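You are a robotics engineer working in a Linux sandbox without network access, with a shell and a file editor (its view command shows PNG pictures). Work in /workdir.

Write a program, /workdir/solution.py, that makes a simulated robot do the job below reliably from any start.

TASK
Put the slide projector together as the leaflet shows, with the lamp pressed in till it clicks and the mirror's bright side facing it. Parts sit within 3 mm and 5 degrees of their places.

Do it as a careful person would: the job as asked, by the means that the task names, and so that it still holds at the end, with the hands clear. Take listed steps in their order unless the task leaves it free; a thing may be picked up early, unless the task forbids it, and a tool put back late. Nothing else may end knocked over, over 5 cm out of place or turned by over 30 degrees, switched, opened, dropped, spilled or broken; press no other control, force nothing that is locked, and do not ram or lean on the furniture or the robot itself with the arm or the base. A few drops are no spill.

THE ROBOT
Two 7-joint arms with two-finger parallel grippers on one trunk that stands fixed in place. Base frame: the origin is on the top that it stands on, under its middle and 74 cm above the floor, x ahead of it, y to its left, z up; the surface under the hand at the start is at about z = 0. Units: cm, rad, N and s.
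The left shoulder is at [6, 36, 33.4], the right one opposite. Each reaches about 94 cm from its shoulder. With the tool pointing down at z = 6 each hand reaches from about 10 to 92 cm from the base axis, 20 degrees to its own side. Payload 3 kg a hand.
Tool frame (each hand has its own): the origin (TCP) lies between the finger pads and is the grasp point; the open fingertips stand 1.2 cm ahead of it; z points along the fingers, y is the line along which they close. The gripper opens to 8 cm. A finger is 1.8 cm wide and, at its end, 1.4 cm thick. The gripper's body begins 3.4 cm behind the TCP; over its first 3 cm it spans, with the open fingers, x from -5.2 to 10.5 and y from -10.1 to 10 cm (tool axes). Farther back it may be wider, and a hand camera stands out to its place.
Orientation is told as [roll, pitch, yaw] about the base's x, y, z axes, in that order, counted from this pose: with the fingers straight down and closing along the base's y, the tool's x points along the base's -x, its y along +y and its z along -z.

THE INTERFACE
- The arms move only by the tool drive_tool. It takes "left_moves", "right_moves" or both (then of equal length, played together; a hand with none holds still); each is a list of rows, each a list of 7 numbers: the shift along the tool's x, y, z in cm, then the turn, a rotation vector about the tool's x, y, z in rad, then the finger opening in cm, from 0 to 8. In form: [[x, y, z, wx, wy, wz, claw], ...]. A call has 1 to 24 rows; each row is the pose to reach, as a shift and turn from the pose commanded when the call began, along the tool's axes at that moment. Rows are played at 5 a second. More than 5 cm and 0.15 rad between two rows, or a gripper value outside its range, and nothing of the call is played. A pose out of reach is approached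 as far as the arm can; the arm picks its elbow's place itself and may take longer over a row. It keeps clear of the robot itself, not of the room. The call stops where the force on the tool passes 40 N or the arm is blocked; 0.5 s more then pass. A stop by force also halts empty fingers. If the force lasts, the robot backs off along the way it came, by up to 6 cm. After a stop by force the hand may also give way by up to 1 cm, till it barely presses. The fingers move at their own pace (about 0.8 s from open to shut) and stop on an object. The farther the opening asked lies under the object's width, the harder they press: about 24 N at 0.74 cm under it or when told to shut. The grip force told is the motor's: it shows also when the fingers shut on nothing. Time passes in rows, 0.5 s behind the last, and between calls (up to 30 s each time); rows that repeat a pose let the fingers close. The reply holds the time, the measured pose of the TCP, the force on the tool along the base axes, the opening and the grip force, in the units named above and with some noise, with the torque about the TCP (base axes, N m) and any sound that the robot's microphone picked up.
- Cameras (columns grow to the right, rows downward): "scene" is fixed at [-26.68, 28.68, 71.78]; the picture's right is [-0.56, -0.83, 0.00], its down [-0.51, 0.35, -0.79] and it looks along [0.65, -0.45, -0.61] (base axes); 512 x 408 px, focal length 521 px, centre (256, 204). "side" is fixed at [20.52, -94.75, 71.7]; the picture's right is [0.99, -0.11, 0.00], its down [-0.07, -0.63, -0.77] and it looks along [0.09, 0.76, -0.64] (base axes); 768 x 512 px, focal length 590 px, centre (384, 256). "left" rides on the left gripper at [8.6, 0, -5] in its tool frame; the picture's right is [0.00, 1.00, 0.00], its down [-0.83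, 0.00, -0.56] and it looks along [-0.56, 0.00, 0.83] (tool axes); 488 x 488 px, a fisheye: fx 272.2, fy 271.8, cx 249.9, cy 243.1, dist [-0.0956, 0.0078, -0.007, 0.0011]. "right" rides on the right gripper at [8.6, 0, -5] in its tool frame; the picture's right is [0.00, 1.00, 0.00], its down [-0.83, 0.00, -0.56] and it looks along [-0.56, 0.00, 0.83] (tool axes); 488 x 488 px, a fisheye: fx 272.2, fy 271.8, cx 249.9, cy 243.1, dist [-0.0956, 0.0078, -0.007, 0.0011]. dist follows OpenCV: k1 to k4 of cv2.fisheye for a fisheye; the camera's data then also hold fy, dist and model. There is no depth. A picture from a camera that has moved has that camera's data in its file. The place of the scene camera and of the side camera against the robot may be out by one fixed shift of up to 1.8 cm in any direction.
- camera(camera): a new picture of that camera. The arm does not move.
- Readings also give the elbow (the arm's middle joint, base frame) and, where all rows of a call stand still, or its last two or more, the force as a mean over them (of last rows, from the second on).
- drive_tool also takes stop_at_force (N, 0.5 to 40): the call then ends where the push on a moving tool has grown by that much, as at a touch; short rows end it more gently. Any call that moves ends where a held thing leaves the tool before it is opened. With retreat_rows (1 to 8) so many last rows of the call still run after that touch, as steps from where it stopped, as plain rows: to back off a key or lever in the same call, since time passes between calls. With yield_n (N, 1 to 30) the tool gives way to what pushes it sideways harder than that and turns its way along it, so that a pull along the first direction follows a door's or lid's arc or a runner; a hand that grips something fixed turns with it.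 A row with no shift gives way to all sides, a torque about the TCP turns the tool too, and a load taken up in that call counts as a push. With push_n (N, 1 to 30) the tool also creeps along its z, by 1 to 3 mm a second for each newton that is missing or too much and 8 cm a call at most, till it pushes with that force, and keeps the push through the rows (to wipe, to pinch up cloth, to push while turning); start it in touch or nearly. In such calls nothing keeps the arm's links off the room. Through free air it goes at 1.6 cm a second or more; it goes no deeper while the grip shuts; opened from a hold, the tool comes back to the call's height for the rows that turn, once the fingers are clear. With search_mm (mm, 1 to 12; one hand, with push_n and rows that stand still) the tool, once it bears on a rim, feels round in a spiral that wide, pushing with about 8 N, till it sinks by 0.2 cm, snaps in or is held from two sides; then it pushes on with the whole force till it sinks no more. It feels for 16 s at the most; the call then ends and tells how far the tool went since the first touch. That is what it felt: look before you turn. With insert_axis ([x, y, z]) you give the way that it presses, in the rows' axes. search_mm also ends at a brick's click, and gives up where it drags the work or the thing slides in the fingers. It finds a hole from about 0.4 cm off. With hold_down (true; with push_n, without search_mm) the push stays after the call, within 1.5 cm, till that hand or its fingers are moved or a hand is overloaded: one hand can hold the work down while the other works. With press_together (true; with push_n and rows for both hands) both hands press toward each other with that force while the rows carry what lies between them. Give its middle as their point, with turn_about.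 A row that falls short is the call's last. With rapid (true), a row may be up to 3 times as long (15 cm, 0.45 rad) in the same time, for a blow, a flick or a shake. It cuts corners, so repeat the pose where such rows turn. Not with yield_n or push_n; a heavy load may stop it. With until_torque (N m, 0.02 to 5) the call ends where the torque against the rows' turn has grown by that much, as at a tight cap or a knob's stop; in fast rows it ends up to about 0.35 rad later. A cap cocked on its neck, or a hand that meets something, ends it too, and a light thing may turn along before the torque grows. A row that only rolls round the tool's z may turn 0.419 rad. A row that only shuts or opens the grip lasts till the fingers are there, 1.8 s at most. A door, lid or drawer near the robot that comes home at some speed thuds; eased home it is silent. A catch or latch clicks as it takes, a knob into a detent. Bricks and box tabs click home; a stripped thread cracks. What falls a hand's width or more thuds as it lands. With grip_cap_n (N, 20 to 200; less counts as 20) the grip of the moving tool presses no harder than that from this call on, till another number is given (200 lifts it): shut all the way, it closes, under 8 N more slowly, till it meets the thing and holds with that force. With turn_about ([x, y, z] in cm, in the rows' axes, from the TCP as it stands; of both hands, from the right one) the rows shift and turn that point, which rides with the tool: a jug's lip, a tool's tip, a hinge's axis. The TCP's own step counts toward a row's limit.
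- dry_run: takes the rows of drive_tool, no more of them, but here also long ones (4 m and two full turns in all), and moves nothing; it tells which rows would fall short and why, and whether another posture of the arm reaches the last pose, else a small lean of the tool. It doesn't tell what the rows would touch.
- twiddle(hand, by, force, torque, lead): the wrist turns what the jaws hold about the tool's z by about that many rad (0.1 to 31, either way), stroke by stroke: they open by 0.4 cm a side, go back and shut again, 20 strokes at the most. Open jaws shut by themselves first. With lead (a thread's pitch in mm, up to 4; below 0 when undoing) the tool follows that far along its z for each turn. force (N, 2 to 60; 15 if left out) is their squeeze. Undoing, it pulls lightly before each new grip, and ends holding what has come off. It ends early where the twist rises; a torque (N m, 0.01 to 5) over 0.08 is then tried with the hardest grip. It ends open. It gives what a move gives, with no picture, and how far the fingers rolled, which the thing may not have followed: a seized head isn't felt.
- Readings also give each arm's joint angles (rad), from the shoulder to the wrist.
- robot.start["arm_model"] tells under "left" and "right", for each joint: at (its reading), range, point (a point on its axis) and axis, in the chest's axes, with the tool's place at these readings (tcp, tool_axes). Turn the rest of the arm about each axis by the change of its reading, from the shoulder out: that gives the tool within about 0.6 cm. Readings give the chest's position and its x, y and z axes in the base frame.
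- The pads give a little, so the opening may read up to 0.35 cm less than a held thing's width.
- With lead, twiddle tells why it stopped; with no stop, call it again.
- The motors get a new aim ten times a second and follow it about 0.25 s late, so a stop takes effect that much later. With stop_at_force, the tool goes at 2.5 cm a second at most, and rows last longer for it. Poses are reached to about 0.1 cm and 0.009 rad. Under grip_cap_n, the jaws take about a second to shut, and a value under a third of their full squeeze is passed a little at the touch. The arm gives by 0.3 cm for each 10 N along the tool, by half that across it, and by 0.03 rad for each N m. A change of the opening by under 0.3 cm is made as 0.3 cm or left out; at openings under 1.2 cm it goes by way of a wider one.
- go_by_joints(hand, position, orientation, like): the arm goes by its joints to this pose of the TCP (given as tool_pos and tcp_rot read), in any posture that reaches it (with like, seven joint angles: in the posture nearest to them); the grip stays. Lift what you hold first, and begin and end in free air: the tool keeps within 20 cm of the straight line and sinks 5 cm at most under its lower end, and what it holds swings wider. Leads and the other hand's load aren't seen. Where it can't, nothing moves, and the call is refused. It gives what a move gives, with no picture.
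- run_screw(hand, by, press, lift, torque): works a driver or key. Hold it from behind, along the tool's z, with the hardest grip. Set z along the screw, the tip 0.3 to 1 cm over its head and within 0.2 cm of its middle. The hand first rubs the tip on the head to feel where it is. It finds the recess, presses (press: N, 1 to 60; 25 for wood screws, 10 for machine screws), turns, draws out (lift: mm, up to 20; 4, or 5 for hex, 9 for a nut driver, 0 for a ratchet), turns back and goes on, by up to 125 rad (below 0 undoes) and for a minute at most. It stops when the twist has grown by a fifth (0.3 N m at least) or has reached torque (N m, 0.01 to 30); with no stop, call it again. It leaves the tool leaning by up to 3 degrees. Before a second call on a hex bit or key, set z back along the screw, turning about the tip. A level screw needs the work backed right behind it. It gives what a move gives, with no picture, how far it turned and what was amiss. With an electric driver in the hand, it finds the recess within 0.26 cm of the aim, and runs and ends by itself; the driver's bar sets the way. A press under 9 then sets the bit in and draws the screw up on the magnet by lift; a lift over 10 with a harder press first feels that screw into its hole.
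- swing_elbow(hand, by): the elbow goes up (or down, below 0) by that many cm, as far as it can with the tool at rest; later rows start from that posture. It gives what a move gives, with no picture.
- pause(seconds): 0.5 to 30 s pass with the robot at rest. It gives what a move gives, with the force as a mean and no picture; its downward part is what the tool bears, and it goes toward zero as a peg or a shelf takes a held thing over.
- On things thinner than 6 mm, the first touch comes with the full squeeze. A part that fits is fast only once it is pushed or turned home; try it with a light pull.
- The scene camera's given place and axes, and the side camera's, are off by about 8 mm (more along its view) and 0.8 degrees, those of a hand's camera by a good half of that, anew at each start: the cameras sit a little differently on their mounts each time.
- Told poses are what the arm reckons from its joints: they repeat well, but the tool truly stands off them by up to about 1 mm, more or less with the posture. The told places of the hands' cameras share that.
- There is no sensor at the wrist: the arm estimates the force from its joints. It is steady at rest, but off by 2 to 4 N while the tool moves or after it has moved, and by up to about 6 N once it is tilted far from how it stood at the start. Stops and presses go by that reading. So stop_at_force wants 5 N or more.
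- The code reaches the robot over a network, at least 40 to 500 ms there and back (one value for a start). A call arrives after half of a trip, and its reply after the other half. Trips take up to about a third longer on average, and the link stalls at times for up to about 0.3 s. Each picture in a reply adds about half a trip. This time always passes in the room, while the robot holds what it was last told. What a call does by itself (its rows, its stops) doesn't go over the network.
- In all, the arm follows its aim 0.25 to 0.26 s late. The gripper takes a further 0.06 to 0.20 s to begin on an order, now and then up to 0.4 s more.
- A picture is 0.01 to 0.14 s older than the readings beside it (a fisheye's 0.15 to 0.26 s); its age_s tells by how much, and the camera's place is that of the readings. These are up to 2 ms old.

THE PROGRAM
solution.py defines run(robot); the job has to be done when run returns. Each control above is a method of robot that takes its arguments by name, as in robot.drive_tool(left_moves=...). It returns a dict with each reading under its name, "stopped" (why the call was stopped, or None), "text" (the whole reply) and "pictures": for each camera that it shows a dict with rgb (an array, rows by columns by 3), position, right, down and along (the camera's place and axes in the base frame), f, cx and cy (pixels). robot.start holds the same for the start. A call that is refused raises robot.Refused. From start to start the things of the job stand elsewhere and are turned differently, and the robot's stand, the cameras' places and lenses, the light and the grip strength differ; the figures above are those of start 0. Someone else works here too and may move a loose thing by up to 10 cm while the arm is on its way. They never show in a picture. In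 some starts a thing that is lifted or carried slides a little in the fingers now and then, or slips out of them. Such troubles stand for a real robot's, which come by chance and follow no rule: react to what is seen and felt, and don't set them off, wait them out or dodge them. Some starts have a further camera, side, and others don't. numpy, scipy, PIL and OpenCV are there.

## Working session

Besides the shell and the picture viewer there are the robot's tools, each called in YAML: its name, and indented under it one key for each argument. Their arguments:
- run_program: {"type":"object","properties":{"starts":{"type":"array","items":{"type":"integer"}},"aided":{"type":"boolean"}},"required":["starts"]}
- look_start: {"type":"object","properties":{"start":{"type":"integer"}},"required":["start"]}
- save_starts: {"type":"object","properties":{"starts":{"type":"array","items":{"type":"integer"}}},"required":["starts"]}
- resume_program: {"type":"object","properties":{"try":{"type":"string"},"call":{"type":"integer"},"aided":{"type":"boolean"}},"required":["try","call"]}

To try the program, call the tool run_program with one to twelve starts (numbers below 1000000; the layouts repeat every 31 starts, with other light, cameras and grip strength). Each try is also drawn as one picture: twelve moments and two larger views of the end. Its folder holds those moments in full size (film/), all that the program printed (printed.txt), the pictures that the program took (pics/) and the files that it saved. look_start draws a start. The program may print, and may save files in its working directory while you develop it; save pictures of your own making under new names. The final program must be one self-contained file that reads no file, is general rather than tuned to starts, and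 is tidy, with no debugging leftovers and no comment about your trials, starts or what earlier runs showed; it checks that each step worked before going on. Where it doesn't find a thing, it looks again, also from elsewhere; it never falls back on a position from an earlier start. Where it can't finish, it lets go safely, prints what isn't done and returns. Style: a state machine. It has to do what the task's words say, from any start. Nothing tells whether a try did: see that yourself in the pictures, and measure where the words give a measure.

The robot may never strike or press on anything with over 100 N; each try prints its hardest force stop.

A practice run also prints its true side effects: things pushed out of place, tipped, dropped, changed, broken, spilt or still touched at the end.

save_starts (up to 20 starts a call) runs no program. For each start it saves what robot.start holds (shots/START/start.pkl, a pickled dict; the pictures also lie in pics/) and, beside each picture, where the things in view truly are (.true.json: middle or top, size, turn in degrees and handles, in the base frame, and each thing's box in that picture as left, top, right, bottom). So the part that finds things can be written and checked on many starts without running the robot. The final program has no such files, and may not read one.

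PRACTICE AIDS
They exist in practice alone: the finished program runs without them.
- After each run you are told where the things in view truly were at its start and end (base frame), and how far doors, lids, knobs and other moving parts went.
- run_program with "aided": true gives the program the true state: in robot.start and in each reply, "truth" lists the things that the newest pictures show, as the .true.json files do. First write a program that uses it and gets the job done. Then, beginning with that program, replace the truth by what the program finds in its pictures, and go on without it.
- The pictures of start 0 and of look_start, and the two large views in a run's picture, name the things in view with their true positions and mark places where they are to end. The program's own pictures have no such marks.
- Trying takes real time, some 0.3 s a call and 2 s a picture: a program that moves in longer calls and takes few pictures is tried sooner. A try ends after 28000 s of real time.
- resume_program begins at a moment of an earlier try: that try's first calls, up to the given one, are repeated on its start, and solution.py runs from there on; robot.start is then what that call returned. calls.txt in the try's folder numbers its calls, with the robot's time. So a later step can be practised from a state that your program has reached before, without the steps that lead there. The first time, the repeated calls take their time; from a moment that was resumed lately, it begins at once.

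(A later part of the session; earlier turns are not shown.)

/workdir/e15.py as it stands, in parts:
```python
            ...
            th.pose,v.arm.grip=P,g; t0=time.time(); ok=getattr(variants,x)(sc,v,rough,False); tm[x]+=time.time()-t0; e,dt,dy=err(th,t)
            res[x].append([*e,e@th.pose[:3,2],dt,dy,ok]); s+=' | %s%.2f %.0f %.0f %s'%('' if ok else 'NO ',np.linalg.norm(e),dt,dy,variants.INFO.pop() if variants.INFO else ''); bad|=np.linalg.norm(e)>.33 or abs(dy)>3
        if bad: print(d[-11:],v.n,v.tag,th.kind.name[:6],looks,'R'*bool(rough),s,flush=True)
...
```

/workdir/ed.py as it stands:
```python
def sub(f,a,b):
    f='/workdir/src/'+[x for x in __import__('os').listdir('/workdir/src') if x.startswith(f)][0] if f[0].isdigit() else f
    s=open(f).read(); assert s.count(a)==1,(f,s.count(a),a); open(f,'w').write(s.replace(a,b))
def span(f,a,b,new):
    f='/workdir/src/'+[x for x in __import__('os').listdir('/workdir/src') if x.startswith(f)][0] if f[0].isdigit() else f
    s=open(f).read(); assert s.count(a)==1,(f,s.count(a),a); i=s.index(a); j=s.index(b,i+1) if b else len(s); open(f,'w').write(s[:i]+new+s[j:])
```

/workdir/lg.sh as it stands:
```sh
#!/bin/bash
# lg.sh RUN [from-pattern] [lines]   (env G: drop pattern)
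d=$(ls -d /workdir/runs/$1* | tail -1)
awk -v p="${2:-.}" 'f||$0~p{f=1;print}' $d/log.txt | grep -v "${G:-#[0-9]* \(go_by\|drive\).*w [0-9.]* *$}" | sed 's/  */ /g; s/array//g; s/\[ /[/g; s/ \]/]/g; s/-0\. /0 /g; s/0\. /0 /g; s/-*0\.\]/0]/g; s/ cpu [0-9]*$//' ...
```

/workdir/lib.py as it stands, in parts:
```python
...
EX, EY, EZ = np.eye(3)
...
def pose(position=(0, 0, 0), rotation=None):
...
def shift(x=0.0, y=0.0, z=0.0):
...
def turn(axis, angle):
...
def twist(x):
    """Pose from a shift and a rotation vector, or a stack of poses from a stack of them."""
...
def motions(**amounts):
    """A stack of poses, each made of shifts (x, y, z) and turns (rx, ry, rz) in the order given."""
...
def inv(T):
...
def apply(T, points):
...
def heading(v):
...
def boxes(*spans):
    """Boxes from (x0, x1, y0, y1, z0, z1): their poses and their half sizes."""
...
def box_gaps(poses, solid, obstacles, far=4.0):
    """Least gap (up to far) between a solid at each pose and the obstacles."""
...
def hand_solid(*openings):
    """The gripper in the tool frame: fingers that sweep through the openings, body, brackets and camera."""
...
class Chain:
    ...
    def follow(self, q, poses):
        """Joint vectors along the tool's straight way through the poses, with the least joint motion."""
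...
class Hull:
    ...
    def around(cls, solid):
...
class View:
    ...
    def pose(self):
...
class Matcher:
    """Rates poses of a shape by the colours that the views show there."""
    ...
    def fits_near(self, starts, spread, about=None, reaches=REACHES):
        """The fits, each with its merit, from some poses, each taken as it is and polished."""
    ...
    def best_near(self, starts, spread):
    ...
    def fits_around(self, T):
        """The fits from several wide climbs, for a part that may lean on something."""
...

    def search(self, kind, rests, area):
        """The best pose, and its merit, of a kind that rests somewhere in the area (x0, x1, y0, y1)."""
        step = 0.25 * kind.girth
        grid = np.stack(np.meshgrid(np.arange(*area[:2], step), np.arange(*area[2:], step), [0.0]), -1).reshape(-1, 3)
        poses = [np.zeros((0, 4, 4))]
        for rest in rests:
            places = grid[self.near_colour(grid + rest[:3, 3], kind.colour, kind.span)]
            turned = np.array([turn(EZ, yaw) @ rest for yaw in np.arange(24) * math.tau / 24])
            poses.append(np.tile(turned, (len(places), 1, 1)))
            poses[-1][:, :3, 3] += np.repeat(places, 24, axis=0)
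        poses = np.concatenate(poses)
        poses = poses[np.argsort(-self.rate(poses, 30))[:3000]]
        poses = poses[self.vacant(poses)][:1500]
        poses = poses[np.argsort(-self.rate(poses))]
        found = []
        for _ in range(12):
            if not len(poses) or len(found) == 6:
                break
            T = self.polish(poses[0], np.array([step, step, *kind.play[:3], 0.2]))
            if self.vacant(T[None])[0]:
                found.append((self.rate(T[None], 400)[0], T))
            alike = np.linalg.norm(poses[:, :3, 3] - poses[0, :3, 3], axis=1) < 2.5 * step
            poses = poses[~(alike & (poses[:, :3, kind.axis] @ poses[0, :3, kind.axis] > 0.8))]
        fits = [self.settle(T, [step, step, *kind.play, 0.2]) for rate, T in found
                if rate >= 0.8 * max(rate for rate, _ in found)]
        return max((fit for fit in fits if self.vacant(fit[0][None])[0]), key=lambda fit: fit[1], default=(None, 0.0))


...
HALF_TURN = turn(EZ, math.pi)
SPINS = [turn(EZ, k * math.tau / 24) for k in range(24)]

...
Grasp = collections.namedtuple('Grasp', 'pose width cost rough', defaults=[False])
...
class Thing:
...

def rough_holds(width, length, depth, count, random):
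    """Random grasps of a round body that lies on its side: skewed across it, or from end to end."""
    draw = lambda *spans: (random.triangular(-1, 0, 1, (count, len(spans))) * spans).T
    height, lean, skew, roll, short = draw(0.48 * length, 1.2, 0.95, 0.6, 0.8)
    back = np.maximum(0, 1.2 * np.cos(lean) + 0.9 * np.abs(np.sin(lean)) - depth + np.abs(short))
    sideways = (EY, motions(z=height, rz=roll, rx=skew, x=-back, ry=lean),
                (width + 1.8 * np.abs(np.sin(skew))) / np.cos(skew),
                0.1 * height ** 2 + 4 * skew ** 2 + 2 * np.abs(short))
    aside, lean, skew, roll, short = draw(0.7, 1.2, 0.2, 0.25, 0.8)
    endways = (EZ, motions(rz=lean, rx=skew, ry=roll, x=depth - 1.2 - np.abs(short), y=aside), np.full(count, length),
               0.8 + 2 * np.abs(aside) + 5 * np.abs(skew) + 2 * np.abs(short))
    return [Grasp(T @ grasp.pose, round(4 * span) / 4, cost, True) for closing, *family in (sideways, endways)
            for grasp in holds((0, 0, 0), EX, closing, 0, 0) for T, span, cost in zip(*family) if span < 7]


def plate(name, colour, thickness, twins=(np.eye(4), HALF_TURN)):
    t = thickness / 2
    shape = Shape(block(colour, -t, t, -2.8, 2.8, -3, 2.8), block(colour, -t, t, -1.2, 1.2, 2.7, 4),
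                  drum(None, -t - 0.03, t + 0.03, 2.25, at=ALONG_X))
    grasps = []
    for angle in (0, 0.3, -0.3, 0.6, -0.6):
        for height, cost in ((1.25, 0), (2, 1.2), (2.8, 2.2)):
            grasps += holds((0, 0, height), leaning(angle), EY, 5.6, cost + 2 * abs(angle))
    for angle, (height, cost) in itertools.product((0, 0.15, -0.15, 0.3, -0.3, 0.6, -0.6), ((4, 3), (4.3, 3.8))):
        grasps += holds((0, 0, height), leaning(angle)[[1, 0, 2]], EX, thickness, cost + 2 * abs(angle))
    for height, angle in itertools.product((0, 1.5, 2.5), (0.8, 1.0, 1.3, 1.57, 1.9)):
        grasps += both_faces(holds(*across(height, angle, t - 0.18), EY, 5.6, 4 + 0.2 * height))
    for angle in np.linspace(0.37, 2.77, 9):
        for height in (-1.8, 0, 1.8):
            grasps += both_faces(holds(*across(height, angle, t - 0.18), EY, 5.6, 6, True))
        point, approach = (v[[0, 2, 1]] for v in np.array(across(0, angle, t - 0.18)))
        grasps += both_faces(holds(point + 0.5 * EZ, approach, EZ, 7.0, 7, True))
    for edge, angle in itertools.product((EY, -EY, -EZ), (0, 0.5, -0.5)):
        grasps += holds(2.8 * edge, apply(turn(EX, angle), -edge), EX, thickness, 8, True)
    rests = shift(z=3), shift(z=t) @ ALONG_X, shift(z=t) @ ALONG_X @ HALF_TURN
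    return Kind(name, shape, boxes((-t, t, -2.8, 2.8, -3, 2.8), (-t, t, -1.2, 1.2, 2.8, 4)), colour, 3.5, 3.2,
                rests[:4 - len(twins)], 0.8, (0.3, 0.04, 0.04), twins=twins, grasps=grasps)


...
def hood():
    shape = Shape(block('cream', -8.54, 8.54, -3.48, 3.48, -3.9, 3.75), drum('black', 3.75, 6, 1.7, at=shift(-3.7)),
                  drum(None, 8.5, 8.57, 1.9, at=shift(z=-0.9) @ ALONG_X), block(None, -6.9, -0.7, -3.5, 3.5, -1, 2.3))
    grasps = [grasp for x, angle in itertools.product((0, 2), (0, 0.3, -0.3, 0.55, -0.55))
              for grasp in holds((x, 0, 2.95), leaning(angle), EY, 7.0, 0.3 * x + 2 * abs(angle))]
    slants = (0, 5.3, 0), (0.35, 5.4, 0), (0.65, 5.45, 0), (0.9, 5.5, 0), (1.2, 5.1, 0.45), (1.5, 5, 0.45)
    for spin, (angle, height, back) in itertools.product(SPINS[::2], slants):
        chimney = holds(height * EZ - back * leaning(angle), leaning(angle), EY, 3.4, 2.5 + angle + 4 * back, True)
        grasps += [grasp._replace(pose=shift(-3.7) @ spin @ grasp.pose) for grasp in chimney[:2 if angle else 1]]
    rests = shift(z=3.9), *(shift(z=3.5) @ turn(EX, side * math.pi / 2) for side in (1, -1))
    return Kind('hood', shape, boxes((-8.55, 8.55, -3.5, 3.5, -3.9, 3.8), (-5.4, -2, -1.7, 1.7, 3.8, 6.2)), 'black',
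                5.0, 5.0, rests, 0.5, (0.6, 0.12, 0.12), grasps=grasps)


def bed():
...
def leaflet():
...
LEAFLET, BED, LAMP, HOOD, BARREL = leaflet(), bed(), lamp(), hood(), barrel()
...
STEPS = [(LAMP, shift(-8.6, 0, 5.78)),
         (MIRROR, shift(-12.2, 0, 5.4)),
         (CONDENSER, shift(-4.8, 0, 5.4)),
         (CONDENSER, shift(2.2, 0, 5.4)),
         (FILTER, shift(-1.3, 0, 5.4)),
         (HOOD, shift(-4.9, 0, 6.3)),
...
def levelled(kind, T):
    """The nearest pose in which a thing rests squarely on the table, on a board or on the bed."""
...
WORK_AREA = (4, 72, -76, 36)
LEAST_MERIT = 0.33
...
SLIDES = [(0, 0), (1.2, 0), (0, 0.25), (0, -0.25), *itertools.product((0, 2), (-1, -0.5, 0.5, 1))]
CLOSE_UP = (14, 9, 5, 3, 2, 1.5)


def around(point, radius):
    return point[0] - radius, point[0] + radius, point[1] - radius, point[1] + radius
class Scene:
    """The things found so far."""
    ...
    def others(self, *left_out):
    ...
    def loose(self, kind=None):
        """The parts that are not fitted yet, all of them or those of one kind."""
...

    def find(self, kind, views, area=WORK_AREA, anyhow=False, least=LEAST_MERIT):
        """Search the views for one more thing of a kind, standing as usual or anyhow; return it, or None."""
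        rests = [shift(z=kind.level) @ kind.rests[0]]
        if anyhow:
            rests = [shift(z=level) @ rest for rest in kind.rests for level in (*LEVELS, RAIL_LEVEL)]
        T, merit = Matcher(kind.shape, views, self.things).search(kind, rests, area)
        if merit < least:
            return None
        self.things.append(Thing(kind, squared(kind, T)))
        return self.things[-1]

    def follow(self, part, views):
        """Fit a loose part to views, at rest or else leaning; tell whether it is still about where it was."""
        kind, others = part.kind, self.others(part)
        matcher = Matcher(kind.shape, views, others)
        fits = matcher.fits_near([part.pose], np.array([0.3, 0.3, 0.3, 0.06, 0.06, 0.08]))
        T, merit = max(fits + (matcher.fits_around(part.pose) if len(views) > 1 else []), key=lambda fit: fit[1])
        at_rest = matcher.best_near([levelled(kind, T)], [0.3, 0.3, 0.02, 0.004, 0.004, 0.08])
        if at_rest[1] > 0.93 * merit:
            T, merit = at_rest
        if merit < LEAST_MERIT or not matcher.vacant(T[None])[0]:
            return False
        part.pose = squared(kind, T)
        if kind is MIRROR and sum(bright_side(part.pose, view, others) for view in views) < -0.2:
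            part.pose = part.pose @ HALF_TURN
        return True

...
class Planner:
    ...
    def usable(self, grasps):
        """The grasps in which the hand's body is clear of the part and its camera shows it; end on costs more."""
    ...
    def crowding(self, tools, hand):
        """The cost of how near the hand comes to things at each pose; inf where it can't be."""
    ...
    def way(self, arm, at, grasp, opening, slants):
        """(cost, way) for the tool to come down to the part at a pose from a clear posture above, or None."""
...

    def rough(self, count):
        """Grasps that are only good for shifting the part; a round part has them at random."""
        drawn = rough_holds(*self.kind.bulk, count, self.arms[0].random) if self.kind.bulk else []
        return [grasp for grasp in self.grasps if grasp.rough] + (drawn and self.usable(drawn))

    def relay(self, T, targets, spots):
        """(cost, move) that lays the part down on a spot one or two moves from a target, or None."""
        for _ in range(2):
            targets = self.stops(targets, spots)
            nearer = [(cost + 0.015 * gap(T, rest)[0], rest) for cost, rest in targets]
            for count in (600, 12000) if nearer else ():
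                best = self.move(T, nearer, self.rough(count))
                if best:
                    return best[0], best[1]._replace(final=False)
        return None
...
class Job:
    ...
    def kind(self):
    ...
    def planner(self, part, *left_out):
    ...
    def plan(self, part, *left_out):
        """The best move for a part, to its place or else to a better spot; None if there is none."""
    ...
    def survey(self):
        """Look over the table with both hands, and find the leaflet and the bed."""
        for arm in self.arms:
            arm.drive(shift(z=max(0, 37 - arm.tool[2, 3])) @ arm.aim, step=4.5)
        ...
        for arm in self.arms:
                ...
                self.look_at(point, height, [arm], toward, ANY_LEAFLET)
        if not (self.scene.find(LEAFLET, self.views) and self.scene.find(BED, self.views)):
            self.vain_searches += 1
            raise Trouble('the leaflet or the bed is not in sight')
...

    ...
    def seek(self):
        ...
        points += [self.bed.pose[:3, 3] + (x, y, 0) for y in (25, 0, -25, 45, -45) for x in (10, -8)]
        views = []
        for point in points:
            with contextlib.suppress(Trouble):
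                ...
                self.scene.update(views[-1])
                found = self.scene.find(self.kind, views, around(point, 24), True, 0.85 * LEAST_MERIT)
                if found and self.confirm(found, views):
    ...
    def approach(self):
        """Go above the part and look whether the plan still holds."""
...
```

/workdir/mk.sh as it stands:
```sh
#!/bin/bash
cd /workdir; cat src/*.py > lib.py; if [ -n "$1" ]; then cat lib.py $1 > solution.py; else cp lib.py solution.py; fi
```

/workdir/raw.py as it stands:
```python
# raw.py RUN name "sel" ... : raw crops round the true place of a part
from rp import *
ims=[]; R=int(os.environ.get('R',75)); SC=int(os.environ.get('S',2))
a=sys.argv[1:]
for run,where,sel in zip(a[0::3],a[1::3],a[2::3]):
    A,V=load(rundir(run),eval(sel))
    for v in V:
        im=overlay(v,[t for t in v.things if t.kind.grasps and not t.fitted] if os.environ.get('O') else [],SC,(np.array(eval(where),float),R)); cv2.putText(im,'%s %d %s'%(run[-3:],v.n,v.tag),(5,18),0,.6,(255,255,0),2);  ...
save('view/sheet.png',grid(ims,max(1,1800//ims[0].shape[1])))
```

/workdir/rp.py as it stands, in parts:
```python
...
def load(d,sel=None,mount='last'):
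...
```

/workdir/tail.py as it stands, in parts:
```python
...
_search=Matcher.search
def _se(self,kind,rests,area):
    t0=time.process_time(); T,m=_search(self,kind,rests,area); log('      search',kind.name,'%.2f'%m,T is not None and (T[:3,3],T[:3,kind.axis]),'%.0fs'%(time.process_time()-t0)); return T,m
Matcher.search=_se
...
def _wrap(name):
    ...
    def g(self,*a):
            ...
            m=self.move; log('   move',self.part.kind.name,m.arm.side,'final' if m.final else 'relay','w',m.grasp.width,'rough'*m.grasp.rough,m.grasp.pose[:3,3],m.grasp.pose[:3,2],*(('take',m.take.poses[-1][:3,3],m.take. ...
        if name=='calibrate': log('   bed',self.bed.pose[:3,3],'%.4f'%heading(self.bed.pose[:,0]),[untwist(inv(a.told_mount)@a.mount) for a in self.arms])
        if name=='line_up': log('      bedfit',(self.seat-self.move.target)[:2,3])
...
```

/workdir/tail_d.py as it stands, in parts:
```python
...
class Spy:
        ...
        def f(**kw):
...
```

View /workdir/view/sheet.png

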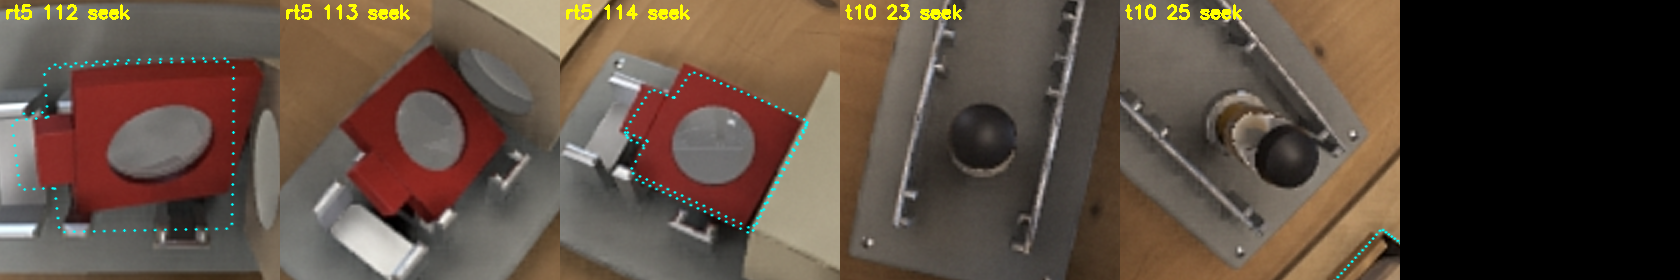

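```bash
cd /workdir && sed -i 's#d=$(ls -d /workdir/runs/$1\* | tail -1)#d=/workdir/runs/$1; [ -d $d ] || d=$(ls -d /workdir/runs/$1* | tail -1)#' lg.sh && grep -n "def rundir" -A3 rp.py; export OMP_NUM_THREADS=1; python e26.py 'runs/033_start5/v113*' -1 | tail -8 ; ./lg.sh 033_start1 "choose hood" 40 | cut -c1-200
```

```text
4:def rundir(s): return sorted(glob.glob('/workdir/runs/*'+s+'*' if '_' in s else '/workdir/runs/'+s+'_*'))[-1]
5-def load(d,sel=None,mount='last'):
6-    fr=FR(num(d)); A={k:Arm(fr,k) for k in('left','right')}; A['left'].other,A['right'].other=A['right'],A['left']; V=[]
7-    fs=sorted(glob.glob(d+'/v*.pkl')); R=[pickle.load(open(f,'rb')) for f in fs]
glass board False [32.97  2.12 -0.  ] [ 0.03 -1.   -0.  ] [-0. -0.  1.]
hood board False [ 31.15 -54.02  -0.  ] [-0.02 -1.    0.  ] [-0.  0.  1.]
lens barrel False [ 20.59 -58.46   3.13] [-0.01  0.02 -1.  ] [-0.49  0.87  0.02]
lamp True [ 33.6  -16.42   5.79] [ 0. -1.  0.] [-0.  0.  1.]
mirror True [ 33.6  -12.82   5.41] [ 0. -1.  0.] [-0.  0.  1.]
condenser True [ 33.61 -20.22   5.42] [ 0. -1.  0.] [-0.  0.  1.]
condenser True [ 33.62 -27.22   5.42] [ 0. -1.  0.] [-0.  0.  1.]
heat filter True [ 33.61 -23.72   5.42] [ 0. -1.  0.] [-0.  0.  1.]
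choose hood
 move hood right final w 7.0 [2. 0 2.95] [0 0 -1.] take [39.89 -51.57 7.73] [-0.01 -0.12 -0.99] 8.0 put [33.63 -12.08 9.28] [0 0 -1.] 8
approach hood
 view 57
 follow hood True 0.37 0.38 [41.87 -51.31 4.7] tilt 0.00 moved 0.57 0.12
grasp hood
 #386 drive r t735 [39.89 -51.38 9.71] F [0 0 0] w 8.0 TOUCH 
TROUBLE the hand met something on its way down
recover hood
choose hood
 move hood right final w 7.0 [2. 0 2.95] [0 0 -1.] take [39.87 -51.38 7.66] [0 0 -1.] 8.0 put [33.63 -12.08 9.28] [0 0 -1.] 8
approach hood
 view 58
 follow hood True 0.39 0.40 [41.88 -51.04 4.7] tilt 0.00 moved 0.27 0.07
grasp hood
 #395 drive r t750 [39.92 -50.95 9.69] F [0 1. 1.] w 8.0 TOUCH 
TROUBLE the hand met something on its way down
recover hood
choose hood
 move hood right final w 7.0 [2. 0 2.95] [0 0 -1.] take [39.88 -50.97 7.65] [0 0 -1.] 8.0 put [33.63 -12.08 9.28] [0 0 -1.] 8
approach hood
 view 59
 follow hood True 0.54 0.55 [41.99 -50.47 4.7] tilt 0.00 moved 0.58 0.16
grasp hood
check_grip hood
 view 60
 held True 0.46 0.46 [0.07 0.03 -0.07 0 0 0]
carry hood
DROP hood [39.88 -18.55 16.99]
TROUBLE it has slipped out of the fingers
recover hood
choose hood
seek hood
 view 61
 search hood 0.24 (([47.75, 5.53, 8.2]), ([-0.57, 0.82, 0.12])) 3s
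 view 62
 search hood 0.30 (([49.19, 3.44, 7.55]), ([-0.59, 0.81, 0.03])) 6s
 view 63
 follow hood False 0.23 0.18 [49.19 3.44 7.55] tilt 0.22 moved 0.00 0.00
 view 64
```

```bash
cd /workdir && cat rp.py; sed -i "s#^def rundir(s): return #def rundir(s): return '/workdir/runs/'+s if os.path.isdir('/workdir/runs/'+s) else #" rp.py; python - <<'EOF'
import pickle
r=pickle.load(open('/workdir/runs/033_start1/v061_seek.pkl','rb'))
for t in r['truth']: print({k:v for k,v in t.items() if k!='box'})
EOF
```

```text
from dev import *
import glob,sys,os
BYNAME={k.name:k for k in KINDS.values()}
def rundir(s): return sorted(glob.glob('/workdir/runs/*'+s+'*' if '_' in s else '/workdir/runs/'+s+'_*'))[-1]
def load(d,sel=None,mount='last'):
    fr=FR(num(d)); A={k:Arm(fr,k) for k in('left','right')}; A['left'].other,A['right'].other=A['right'],A['left']; V=[]
    fs=sorted(glob.glob(d+'/v*.pkl')); R=[pickle.load(open(f,'rb')) for f in fs]
    for n,(f,r) in enumerate(zip(fs,R)):
        if sel is not None and n not in sel: continue
        a=A[r['side']]; a.tool,a.joints,a.width=r['tool'],r['q'],r['width']; a.other.joints=r['oq']; a.other.tool=a.other.chain.tool(r['oq'])
        v=View(a,r['pic']); v.tag=f.split('_')[-1][:-4]; v.side=r['side']; v.n=n; v.r=r
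        v.things=[Thing(BYNAME[k],P,ft) for k,P,ft in r['things']]; V.append(v)
    if mount=='last':
        for r in R: A[r['side']].mount=r['mount']
        if os.path.exists(d+'/cal.pkl'):
            c=pickle.load(open(d+'/cal.pkl','rb'))
            for s in A: A[s].mount=c[s]
            for v in V:
                B=[t.pose for t in v.things if t.kind is BED]
                for t in v.things:
                    if t.kind is BED or t.fitted: t.pose=c['bed']@inv(B[0])@t.pose
    return A,V
def show(V,scale=1,n=4,crop=None,things=True,f='view/sheet.png'):
    ims=[]
    for v in V:
        im=overlay(v,v.things if things is True else things or [],scale,crop); cv2.putText(im,'%d %s'%(v.n,v.tag),(5,18),0,.6,(255,255,0),2); ims.append(im)
    save(f,grid(ims,n))
if __name__=='__main__':
    d=rundir(sys.argv[1]); A,V=load(d,eval(sys.argv[2])); sc=float(sys.argv[3]) if len(sys.argv)>3 else 1
    show(V,sc,int(4/sc),things=len(sys.argv)<5)
{'name': 'lamp mirror', 'centre': [33.7, -2.8, 5.9], 'size': [0.8, 5.6, 7.0], 'yaw': -90.0, 'tilt': 0, 'foot_top_z': [2.4, 9.4]}
{'name': 'condenser lens', 'centre': [33.6, -17.2, 5.9], 'size': [1.2, 5.6, 7.0], 'yaw': 90.0, 'tilt': 0, 'foot_top_z': [2.4, 9.4]}
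{'name': 'heat filter', 'centre': [33.7, -13.7, 5.9], 'size': [0.6, 5.6, 7.0], 'yaw': -90.0, 'tilt': 0, 'foot_top_z': [2.4, 9.4]}
{'name': 'condenser lens', 'centre': [33.6, -10.2, 5.9], 'size': [1.2, 5.6, 7.0], 'yaw': 90.0, 'tilt': 0, 'foot_top_z': [2.4, 9.4]}
{'name': 'slide carrier', 'centre': [27.4, 9.2, 4.3], 'size': [0.9, 5.6, 7.0], 'yaw': -87.0, 'tilt': 0, 'foot_top_z': [0.8, 7.8]}
{'name': 'lens barrel', 'centre': [26.9, -36.5, 3.0], 'size': [6.8, 4.3, 4.3], 'yaw': 102.0, 'tilt': 1, 'foot_top_z': [0.8, 5.2]}
{'name': 'lamp hood', 'centre': [48.0, 8.8, 4.7], 'size': [17.1, 7.0, 10.1], 'yaw': 92.0, 'tilt': 171, 'foot_top_z': [-1.7, 11.0]}
{'name': 'projector lamp', 'centre': [33.7, -6.4, 5.8], 'size': [2.6, 2.6, 6.7], 'yaw': -67.0, 'tilt': 0, 'foot_top_z': [2.4, 9.1]}
{'name': 'projector bed', 'centre': [33.7, -15.0, 2.9], 'size': [31.0, 11.0, 5.7], 'yaw': -90.0, 'tilt': 0, 'foot_top_z': [0.0, 5.7]}
{'name': 'projector leaflet', 'centre': [60.8, -14.3, 13.3], 'size': [42.0, 19.3, 26.5], 'yaw': -93.0, 'tilt': 0, 'foot_top_z': [0.0, 26.5]}
{'name': 'projector glass board', 'centre': [32.8, 13.5, 1.1], 'size': [16.0, 30.0, 2.2], 'yaw': -87.0, 'tilt': 0, 'foot_top_z': [0.0, 2.2]}
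{'name': 'projector hood board', 'centre': [31.2, -44.2, 1.7], 'size': [20.0, 30.0, 3.4], 'yaw': -92.0, 'tilt': 0, 'foot_top_z': [0.0, 3.4]}
```

```bash
cd /workdir && cat > e28.py <<'EOF'
# narrow vs wide follow of the wanted part in approach views
from rp import *
np.set_printoptions(precision=2,suppress=True,linewidth=200)
NAMES={'lamp':'projector lamp','mirror':'lamp mirror','condenser':'condenser lens','heat filter':'heat filter','hood':'lamp hood','slide carrier':'slide carrier','lens barrel':'lens barrel'}
def mid(kind,T): return apply(T,(0,0,{HOOD:1.15,BARREL:0,LAMP:0}.get(kind,.5)))
def pick(m,kind,fits):
    T,merit=max(fits,key=lambda f:f[1])
    at=m.best_near([levelled(kind,T)],[0.3,0.3,0.02,0.004,0.004,0.08])
    return at if at[1]>0.93*merit else (T,merit)
rows=[]
for pat in sys.argv[1:]:
  for d in sorted(glob.glob('runs/'+pat+'*')):
    sel=[int(f.split('/v')[-1][:3]) for f in glob.glob(d+'/v*approach.pkl')]
    if not sel: continue
    A,V=load(d,sel)
    for v in V:
        parts=[t for t in v.things if t.kind.grasps and not t.fitted]
        part=min(parts,key=lambda t:np.linalg.norm((t.pose-v.tool)[:2,3]))
        tr=[np.array(t['centre']) for t in v.r['truth'] or [] if t['name']==NAMES[part.kind.name]]
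        if not tr: continue
        c=min(tr,key=lambda c:np.linalg.norm(c-part.pose[:3,3]))
        m=Matcher(part.kind.shape,[v],[t for t in v.things if t is not part])
        near=m.fits_near([part.pose],np.array([0.3,0.3,0.3,0.06,0.06,0.08]))
        a=pick(m,part.kind,near); b=pick(m,part.kind,near+m.fits_around(part.pose))
        e=[np.linalg.norm(mid(part.kind,T)-c) for T in(part.pose,a[0],b[0])]
        rows.append(e+[a[1],b[1]])
        if abs(e[1]-e[2])>0.12 or min(e[1:])>0.4: print(d[5:],v.n,part.kind.name,np.array(e),'%.2f %.2f'%(a[1],b[1]),flush=True)
rows=np.array(rows); print(len(rows),np.median(rows,0),(rows[:,1:3]>0.3).sum(0))
EOF
export OMP_NUM_THREADS=1; (timeout 570 python e28.py 033 > o0.txt 2>&1 &) ; timeout 570 python e28.py 031 032 > o1.txt 2>&1; cat o0.txt o1.txt
```

```text
033_start0 46 heat filter [4.67 4.12 4.33] 0.44 0.55
033_start0 63 hood [1.82 1.73 1.73] 0.23 0.23
033_start0 66 hood [1.82 1.91 1.79] 0.42 0.44
033_start0 79 slide carrier [1.5  1.26 0.89] 0.49 0.49
033_start0 80 slide carrier [1.26 1.46 2.52] 0.43 0.51
033_start1 49 condenser [3.25 1.65 2.52] 0.22 0.28
033_start1 50 condenser [0.23 0.12 0.33] 0.51 0.56
033_start1 57 hood [1.26 0.82 0.77] 0.38 0.38
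033_start1 58 hood [0.82 0.56 0.06] 0.40 0.55
033_start2 73 lens barrel [0.11 0.44 0.44] 0.46 0.46
033_start3 42 condenser [0.93 0.91 0.91] 0.55 0.55
033_start3 47 condenser [0.75 0.71 0.7 ] 0.57 0.57
033_start3 54 condenser [0.88 0.86 1.43] 0.33 0.41
033_start3 57 condenser [0.86 0.86 0.85] 0.44 0.45
033_start3 70 condenser [1.11 1.21 2.19] 0.37 0.38
033_start5 10 lamp [0.2  0.41 0.41] 0.69 0.69
033_start5 36 condenser [0.87 0.61 0.61] 0.52 0.52
033_start9 33 condenser [0.09 0.03 0.17] 0.45 0.49
033_start9 70 slide carrier [4.12 4.24 4.76] 0.32 0.50
132 [0.11 0.08 0.08 0.6  0.61] [18 18]
031_start66 13 lamp [0.13 0.08 0.47] 0.59 0.60
031_start67 44 lens barrel [0.08 0.3  0.14] 0.56 0.52
031_start69 34 slide carrier [0.14 0.01 0.39] 0.58 0.63
031_start71 70 lens barrel [0.14 0.15 1.47] 0.38 0.39
031_start72 35 slide carrier [0.03 0.01 0.14] 0.60 0.65
031_start72 40 lens barrel [7.88 7.86 9.11] 0.01 0.13
031_start76 37 hood [9.12 9.14 7.61] 0.03 0.13
031_start92 39 slide carrier [0.1  0.03 0.18] 0.59 0.63
031_start99 38 slide carrier [0.09 0.2  0.03] 0.64 0.59
032_start3 49 heat filter [0.14 0.06 0.22] 0.74 0.74
032_start6 21 lamp [17.23 16.61 16.9 ] 0.05 0.08
032_start6 24 lamp [0.19 0.2  0.41] 0.36 0.42
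032_start6 58 hood [7.89 7.55 7.06] 0.04 0.10
032_start8 58 lens barrel [0.2  0.1  0.35] 0.56 0.62
032_start8 148 lens barrel [51.36 51.08 51.53] 0.32 0.51
032_start8 149 lens barrel [51.34 51.74 51.32] 0.25 0.24
256 [0.1  0.08 0.08 0.59 0.6 ] [ 9 14]
```

```bash
cd /workdir && grep -n "search hood \|follow hood" runs/033_start1/log.txt | head -5; ls -d runs/*_start1; export OMP_NUM_THREADS=1; O=1 R=110 S=2 python raw.py 033_start1 "42,-50.5,5.8" "[57,58,59]" 033_start1 "48,8.8,4.7" "[61,62,63]"
```

```text
47:      search hood 0.39 (array([ 41.87, -51.88,   4.78]), array([-1.  , -0.02,  0.01])) 2s
54:      search hood board 0.57 (array([ 31.15, -44.26,   0.01]), array([ 1.  , -0.04, -0.  ])) 2s
610:      follow hood True 0.37 0.38 [ 41.87 -51.31   4.7 ] tilt 0.00 moved 0.57 0.12
624:      follow hood True 0.39 0.40 [ 41.88 -51.04   4.7 ] tilt 0.00 moved 0.27 0.07
639:      follow hood True 0.54 0.55 [ 41.99 -50.47   4.7 ] tilt 0.00 moved 0.58 0.16
runs/008_start1
runs/017_start1
runs/029_start1
runs/032_start1
runs/033_start1
```

View /workdir/view/sheet.png

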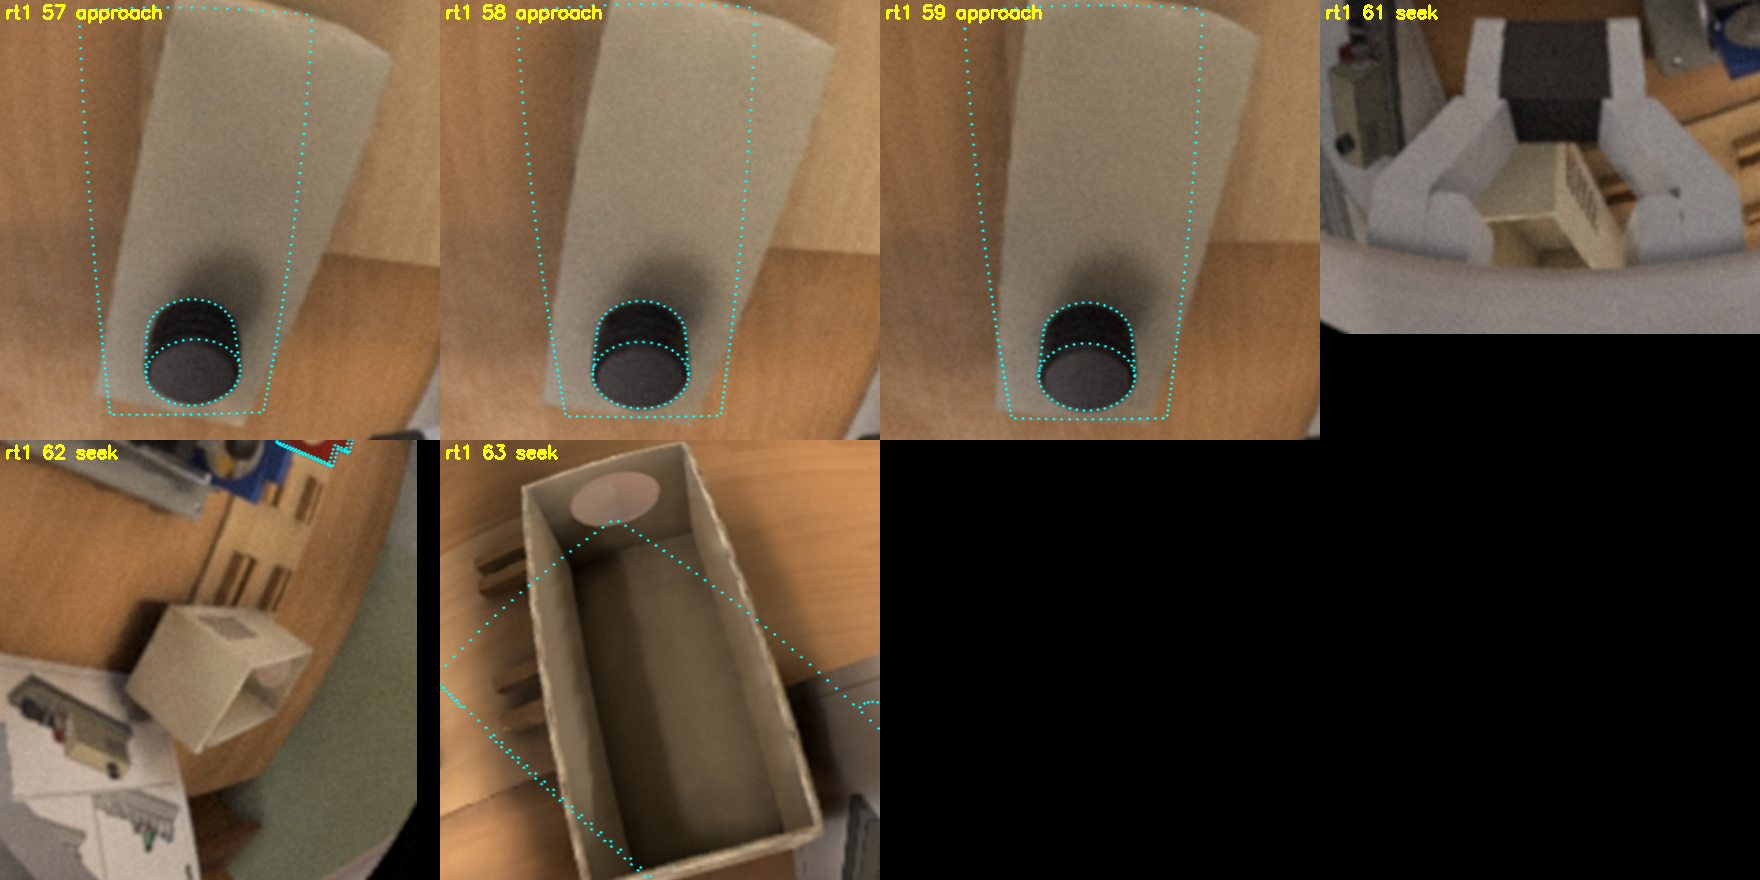

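```bash
cd /workdir && cat > /tmp/e.py <<'EOF'
import sys; sys.path.insert(0,'/workdir')
from ed import *
sub('28','''        fits = matcher.fits_near([part.pose], np.array([0.3, 0.3, 0.3, 0.06, 0.06, 0.08]))
''','''        starts = [part.pose @ T for T in HOOD_SWINGS] if kind is HOOD else [part.pose]
        fits = matcher.fits_near(starts, np.array([0.3, 0.3, 0.3, 0.06, 0.06, 0.08]))
''')
sub('28','''CLOSE_UP = (14, 9, 5, 3, 2, 1.5)
''','''CLOSE_UP = (14, 9, 5, 3, 2, 1.5)
# The hood is told mainly by its chimney, so it may be turned otherwise about that than it seemed from afar.
HOOD_SWINGS = [CHIMNEY @ turn(EZ, angle) @ inv(CHIMNEY) for angle in np.linspace(-0.4, 0.4, 9)]
''')
sub('25','''SPINS = [''','''CHIMNEY = shift(-3.7)
SPINS = [''')
sub('25','''1.7, at=shift(-3.7))''','''1.7, at=CHIMNEY)''')
sub('25','''pose=shift(-3.7) @ spin''','''pose=CHIMNEY @ spin''')
sub('20','''    def search(self, kind, rests, area):
        """The best pose, and its merit, of a kind that rests somewhere in the area (x0, x1, y0, y1)."""''','''    def search(self, kind, rests, area, hints=()):
        """The best pose, and its merit, of a kind that rests in the area (x0, x1, y0, y1) or as a hint has it."""''')
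sub('20','''        poses = [np.zeros((0, 4, 4))]
''','''        poses = [np.reshape(hints, (-1, 4, 4))]
''')
sub('28','''anyhow=False, least=LEAST_MERIT):''','''anyhow=False, least=LEAST_MERIT, hints=()):''')
sub('28','''.search(kind, rests, area)
        if merit < least''','''.search(kind, rests, area, hints)
        if merit < least''')
sub('40','''        views = []
        for point in points:''','''        views, place = [], self.bed.pose @ STEPS[self.step][1]
        for point in points:''')
sub('40','''True, 0.85 * LEAST_MERIT)''','''True, 0.85 * LEAST_MERIT, [place])''')
sub('40','''        if not (self.scene.find(LEAFLET, self.views) and self.scene.find(BED, self.views)):
''','''        leaflet = self.scene.find(LEAFLET, self.views)
        if not (leaflet and self.scene.find(BED, self.views, (WORK_AREA[0], leaflet.pose[0, 3], *WORK_AREA[2:]))):
''')
sub('40','''"""Look over the table with both hands, and find the leaflet and the bed."""''','''"""Look over the table with both hands, and find the leaflet and the bed in front of it."""''')
sub('/workdir/tail.py','''def _se(self,kind,rests,area):
    t0=time.process_time(); T,m=_search(self,kind,rests,area)''','''def _se(self,kind,*a):
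    t0=time.process_time(); T,m=_search(self,kind,*a)''')
EOF
python /tmp/e.py; ./mk.sh tail.py; cat > e29.py <<'EOF'
from rp import *
np.set_printoptions(precision=2,suppress=True,linewidth=200)
mode=sys.argv[1]
for pat in sys.argv[2:]:
  for d in sorted(glob.glob('runs/'+pat+'*')):
    R={int(f.split('/v')[-1][:3]):(f,pickle.load(open(f,'rb'))) for f in glob.glob(d+'/v*.pkl')}
    if mode=='hood':
      sel=[n for n,(f,r) in R.items() if 'approach' in f and r.get('step')==5]
      for v in load(d,sel)[1]:
        S=Scene(); S.things=v.things; part=S.loose(HOOD)
        tr=[t for t in v.r['truth'] or [] if t['name']=='lamp hood']
        if not(part and tr): continue
        part=part[0]; err=lambda:'%.2f %.0f'%(np.linalg.norm(apply(part.pose,(0,0,1.15))-tr[0]['centre']),(np.degrees(heading(part.pose[:,0]))-tr[0]['yaw']+180)%360-180)
        a=err(); ok=S.follow(part,[v]); print(d[5:],v.n,a,'->',ok,err(),end=' | ',flush=True)
    else:
      sel=[n for n,(f,r) in R.items() if r.get('step')==0 and ('calib' in f or 'seek' in f)]
      if not sel: continue
      B=[T for n in sorted(R)[10:] for k,T,_ in R[n][1]['things'] if k=='bed'][:1]
      if not B: continue
      V=load(d,sel)[1]; V=[v for v in V if v.tag=='calibrate'][-6:] if d!='runs/033_start10' else [v for v in V if v.tag=='seek'][:3]
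      out=[]
      for vs in (V[:3],V[3:6]):
        if not vs: continue
        S=Scene(); S.things=[Thing(BED,B[0])]; place=B[0]@STEPS[0][1]
        f=S.find(LAMP,vs[:1],around(place[:,3],1),True,0.0001,[place])
        m=Matcher(LAMP.shape,vs[:1],S.things[:1]).search(LAMP,[],around(place[:,3],1),[place])[1]
        S.things=S.things[:1]; t=Thing(LAMP,place); ok=S.follow(t,vs); out.append('%.2f %s'%(m,ok))
      print(d[5:],out,end=' | ',flush=True)
EOF
export OMP_NUM_THREADS=1; (timeout 570 python e29.py hood 033 032 031 029 > o0.txt 2>&1 &) ; timeout 570 python e29.py lamp 033 031 029 > o1.txt 2>&1; sleep 20; cat o0.txt; echo; echo; cat o1.txt
```

```text
033_start0 56 0.04 -0 -> True 0.05 -0 | 033_start0 59 0.05 0 -> True 0.04 0 | 033_start0 63 1.82 -0 -> False 1.82 -0 | 033_start0 66 1.82 -1 -> True 1.91 0 | 033_start0 69 0.06 -1 -> True 0.09 -0 | 033_start1 57 1.26 12 -> True 0.09 -0 | 033_start1 58 0.82 13 -> True 0.06 -0 | 033_start1 59 0.56 9 -> True 0.06 -0 | 033_start2 54 0.13 0 -> True 0.05 0 | 033_start3 88 0.09 0 -> True 0.10 0 | 033_start3 93 0.13 -0 -> True 0.05 -0 | 033_start5 57 0.20 -0 -> True 0.16 -0 | 033_start8 51 0.14 -0 -> True 0.10 -1 | 033_start9 46 0.11 -0 -> True 0.06 -0 | 033_start9 50 0.07 -0 -> True 0.07 -0 | 033_start9 53 0.07 0 -> True 0.06 0 | 032_start1 72 0.12 -0 -> True 0.06 -0 | 032_start1 77 0.05 1 -> True 0.13 -0 | 032_start3 56 0.11 0 -> True 0.10 0 | 032_start4 50 0.12 0 -> True 0.12 1 | 032_start4 62 0.15 -0 -> True 0.10 0 | 032_start5 61 0.19 -0 -> True 0.21 -0 | 032_start6 58 7.89 -1 -> False 7.89 -1 | 032_start6 59 0.12 -0 -> True 0.12 -0 | 032_start8 46 0.08 -0 -> True 0.11 -1 | 032_start8 50 0.13 -0 -> True 0.08 -0 | 031_start66 37 0.09 0 -> True 0.05 1 | 031_start67 33 0.09 -0 -> True 0.11 -0 | 031_start69 30 0.20 0 -> True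 0.12 0 | 031_start71 37 0.09 -0 -> True 0.07 -0 | 031_start71 40 0.12 -0 -> True 0.07 -0 | 031_start72 31 0.12 -0 -> True 0.08 -0 | 031_start76 33 0.12 -0 -> True 0.06 0 | 031_start76 36 0.06 -0 -> True 0.12 0 | 031_start76 37 9.12 1 -> False 9.12 1 | 031_start76 38 0.27 -1 -> True 0.13 0 | 031_start76 65 0.06 0 -> True 0.10 -0 | 031_start92 35 0.11 -1 -> True 0.07 -1 | 031_start95 37 0.12 0 -> True 0.10 0 | 031_start96 34 0.08 0 -> True 0.08 0 | 031_start99 34 0.04 1 -> True 0.10 1 | 029_start0 34 0.06 -0 -> True 0.07 -0 | 029_start0 37 0.50 0 -> True 0.05 -1 | 029_start1 33 0.05 -0 -> True 0.06 -0 | 029_start25 31 0.22 -1 -> True 0.14 -0 | 029_start27 34 0.29 0 -> True 0.15 0 | 029_start27 38 0.24 -0 -> True 0.10 -0 | 029_start51 30 0.09 0 -> True 0.05 0 | 029_start51 33 0.05 -0 -> True 0.06 -0 | 029_start53 30 0.06 0 -> True 0.06 -0 | 

033_start0 ['0.20 False', '0.13 False'] | 033_start1 ['0.13 False', '0.13 False'] | 033_start10 ['0.39 True'] | 033_start2 ['0.13 False', '0.13 False'] | 033_start3 ['0.14 False', '0.12 False'] | 033_start5 ['0.12 False', '0.13 False'] | 033_start8 ['0.23 False', '0.13 False'] | 033_start9 ['0.12 False', '0.13 False'] | 031_start66 ['0.12 False', '0.13 False'] | 031_start67 ['0.11 False', '0.13 False'] | 031_start69 ['0.13 False', '0.13 False'] | 031_start71 ['0.11 False', '0.15 False'] | 031_start72 ['0.13 False', '0.12 False'] | 031_start76 ['0.12 False', '0.13 False'] | 031_start92 ['0.12 False', '0.12 False'] | 031_start95 ['0.14 False', '0.13 False'] | 031_start96 ['0.13 False', '0.13 False'] | 031_start99 ['0.12 False', '0.13 False'] | 029_start0 ['0.22 False', '0.13 False'] | 029_start1 ['0.13 False', '0.13 False'] | 029_start25 ['0.12 False', '0.11 False'] | 029_start27 ['0.13 False', '0.13 False'] | 029_start51 ['0.13 False',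 '0.13 False'] | 029_start53 ['0.14 False', '0.13 False'] | 
```

```bash
cd /workdir && cat > e30.py <<'EOF'
import rp
from e19 import *
job,arm=load('runs/033_start5/v114_seek.pkl')
A,V=rp.load('runs/033_start5',[112,113,114])
part=job.scene.loose(job.kind)[0]
print(job.scene.follow(part,V[1:]),part.pose,apply(part.pose,(0,0,.5)))
pl=job.planner(part); rows=[]
for g in pl.grasps:
    T=part.pose@g.pose; hand=hand_solid(g.width,min(8,g.width+0.9))
    if T[2,2]>-0.25: continue
    f=[box_gaps(T[None],tuple(p[:6] for p in hand),t.solid)[0] for t in job.scene.others(part)]
    b=[box_gaps(T[None],tuple(p[6:] for p in hand),t.solid)[0] for t in job.scene.others(part)]
    names=[t.kind.name for t in job.scene.others(part)]+['table']
    rows.append((min(min(f),min(b)),g.width,g.pose[:3,3],T[:3,2],T[:3,0],'%.2f'%min(f),names[np.argmin(f)],'%.2f'%min(b),names[np.argmin(b)],[bool(pl.way(a,part.pose,g,min(8,g.width+.9),(0,.5,1))) for a in job.arms]))
for r in sorted(rows,key=lambda r:-r[0])[:8]: print(*r[1:])
EOF
OMP_NUM_THREADS=1 python e30.py
```

```text
True [[ -0.45   0.89   0.05  32.71]
 [ -0.27  -0.08  -0.96 -31.95]
 [ -0.85  -0.45   0.28   4.94]
 [  0.     0.     0.     1.  ]] [ 32.74 -32.43   5.08]
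5.6 [-1.23  0.    1.5 ] [-0.41  0.29 -0.86] [0.2  0.95 0.23] -0.20 bed 1.28 hood [False, False]
5.6 [-1.23  0.    1.5 ] [-0.41  0.29 -0.86] [-0.2  -0.95 -0.23] -0.20 bed 0.83 hood [False, False]
5.6 [-1.23  0.    1.8 ] [-0.4   0.32 -0.86] [0.21 0.94 0.25] -0.32 bed 1.61 hood [False, False]
5.6 [-1.23  0.    1.8 ] [-0.4   0.32 -0.86] [-0.21 -0.94 -0.25] -0.32 bed 1.30 hood [False, False]
5.6 [-1.22  0.    1.5 ] [-0.36  0.48 -0.8 ] [0.28 0.88 0.4 ] -0.36 bed 1.39 bed [False, False]
5.6 [-1.22  0.    1.5 ] [-0.36  0.48 -0.8 ] [-0.28 -0.88 -0.4 ] -0.36 bed 1.39 bed [False, False]
5.6 [-1.18  0.    1.8 ] [-0.32  0.59 -0.74] [0.32 0.81 0.5 ] -0.41 bed 0.97 bed [False, False]
5.6 [-1.18  0.    1.8 ] [-0.32  0.59 -0.74] [-0.32 -0.81 -0.5 ] -0.41 bed 0.97 bed [False, False]
```

```bash
cd /workdir && cat > /tmp/e.py <<'EOF'
import sys; sys.path.insert(0,'/workdir')
from ed import *
sub('25','''def plate(name,''','''def varied_holds(kind, count, random):
    """Random variations of a part's grasps, in which both pads still meet it."""
    grasps = [kind.grasps[k] for k in random.integers(len(kind.grasps), size=count)]
    changes = random.triangular(-1, 0, 1, (count, 6)) * (1.6, 0.3, 0.8, 0.2, 0.3, 0.3)
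    tools, pad = [grasp.pose for grasp in grasps] @ twist(changes), boxes((-0.9, 0.9, -0.5, 0.5, -0.9, 1.2))
    half = np.array([grasp.width / 2 - 0.5 for grasp in grasps])
    bites = -np.maximum(*(box_gaps(tools @ motions(y=side * half), pad, kind.solid) for side in (1, -1)))
    return [Grasp(T, grasp.width, grasp.cost + 4 + cost, True)
            for T, grasp, cost, bite in zip(tools, grasps, np.abs(changes) @ (1, 3, 2, 5, 2, 5), bites) if bite > 0.4]


def plate(name,''')
span('35','''    def rough(self, count):''','''    def relay(''','''    def rough(self, count):
        """Grasps that are only good for shifting the part: those of its kind and some random ones."""
        drawn = (rough_holds if self.kind.round else varied_holds)(self.kind, count, self.arms[0].random)
        return [grasp for grasp in self.grasps if grasp.rough] + self.usable(drawn)

''')
sub('25','''def rough_holds(width, length, depth, count, random):
    """Random grasps of a round body that lies on its side: skewed across it, or from end to end."""
''','''def rough_holds(kind, count, random):
    """Random grasps of a round part that lies on its side: skewed across it, or from end to end."""
    width, length, depth = kind.bulk
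''')
EOF
python /tmp/e.py; ./mk.sh tail.py; cat >> e30.py <<'EOF'
for count in (600,12000):
    t=time.time(); R=pl.rough(count); n=0
    for g in R:
        T=part.pose@g.pose; c=pl.crowding(T[None],hand_solid(g.width,min(8,g.width+0.9)))
        if np.isfinite(c[0]):
            n+=1
            if n<6: print(g.width,'%.1f'%g.cost,g.pose[:3,3],g.pose[:3,2],g.pose[:3,1],[bool(pl.way(a,part.pose,g,min(8,g.width+.9),(0,.5,1))) for a in job.arms])
    print(count,len(R),n,time.time()-t)
t=time.time(); m=job.plan(part); print(m and (m.grasp,m.target),time.time()-t)
EOF
OMP_NUM_THREADS=1 python e30.py | tail -n +13;  OMP_NUM_THREADS=1 python e24.py 'runs/032_start5/v*makeroom*' | tail -1
```

```text
600 543 0 0.12613248825073242
12000 8223 0 1.9579555988311768
None 45.83447289466858
False 4.3193159103393555
```

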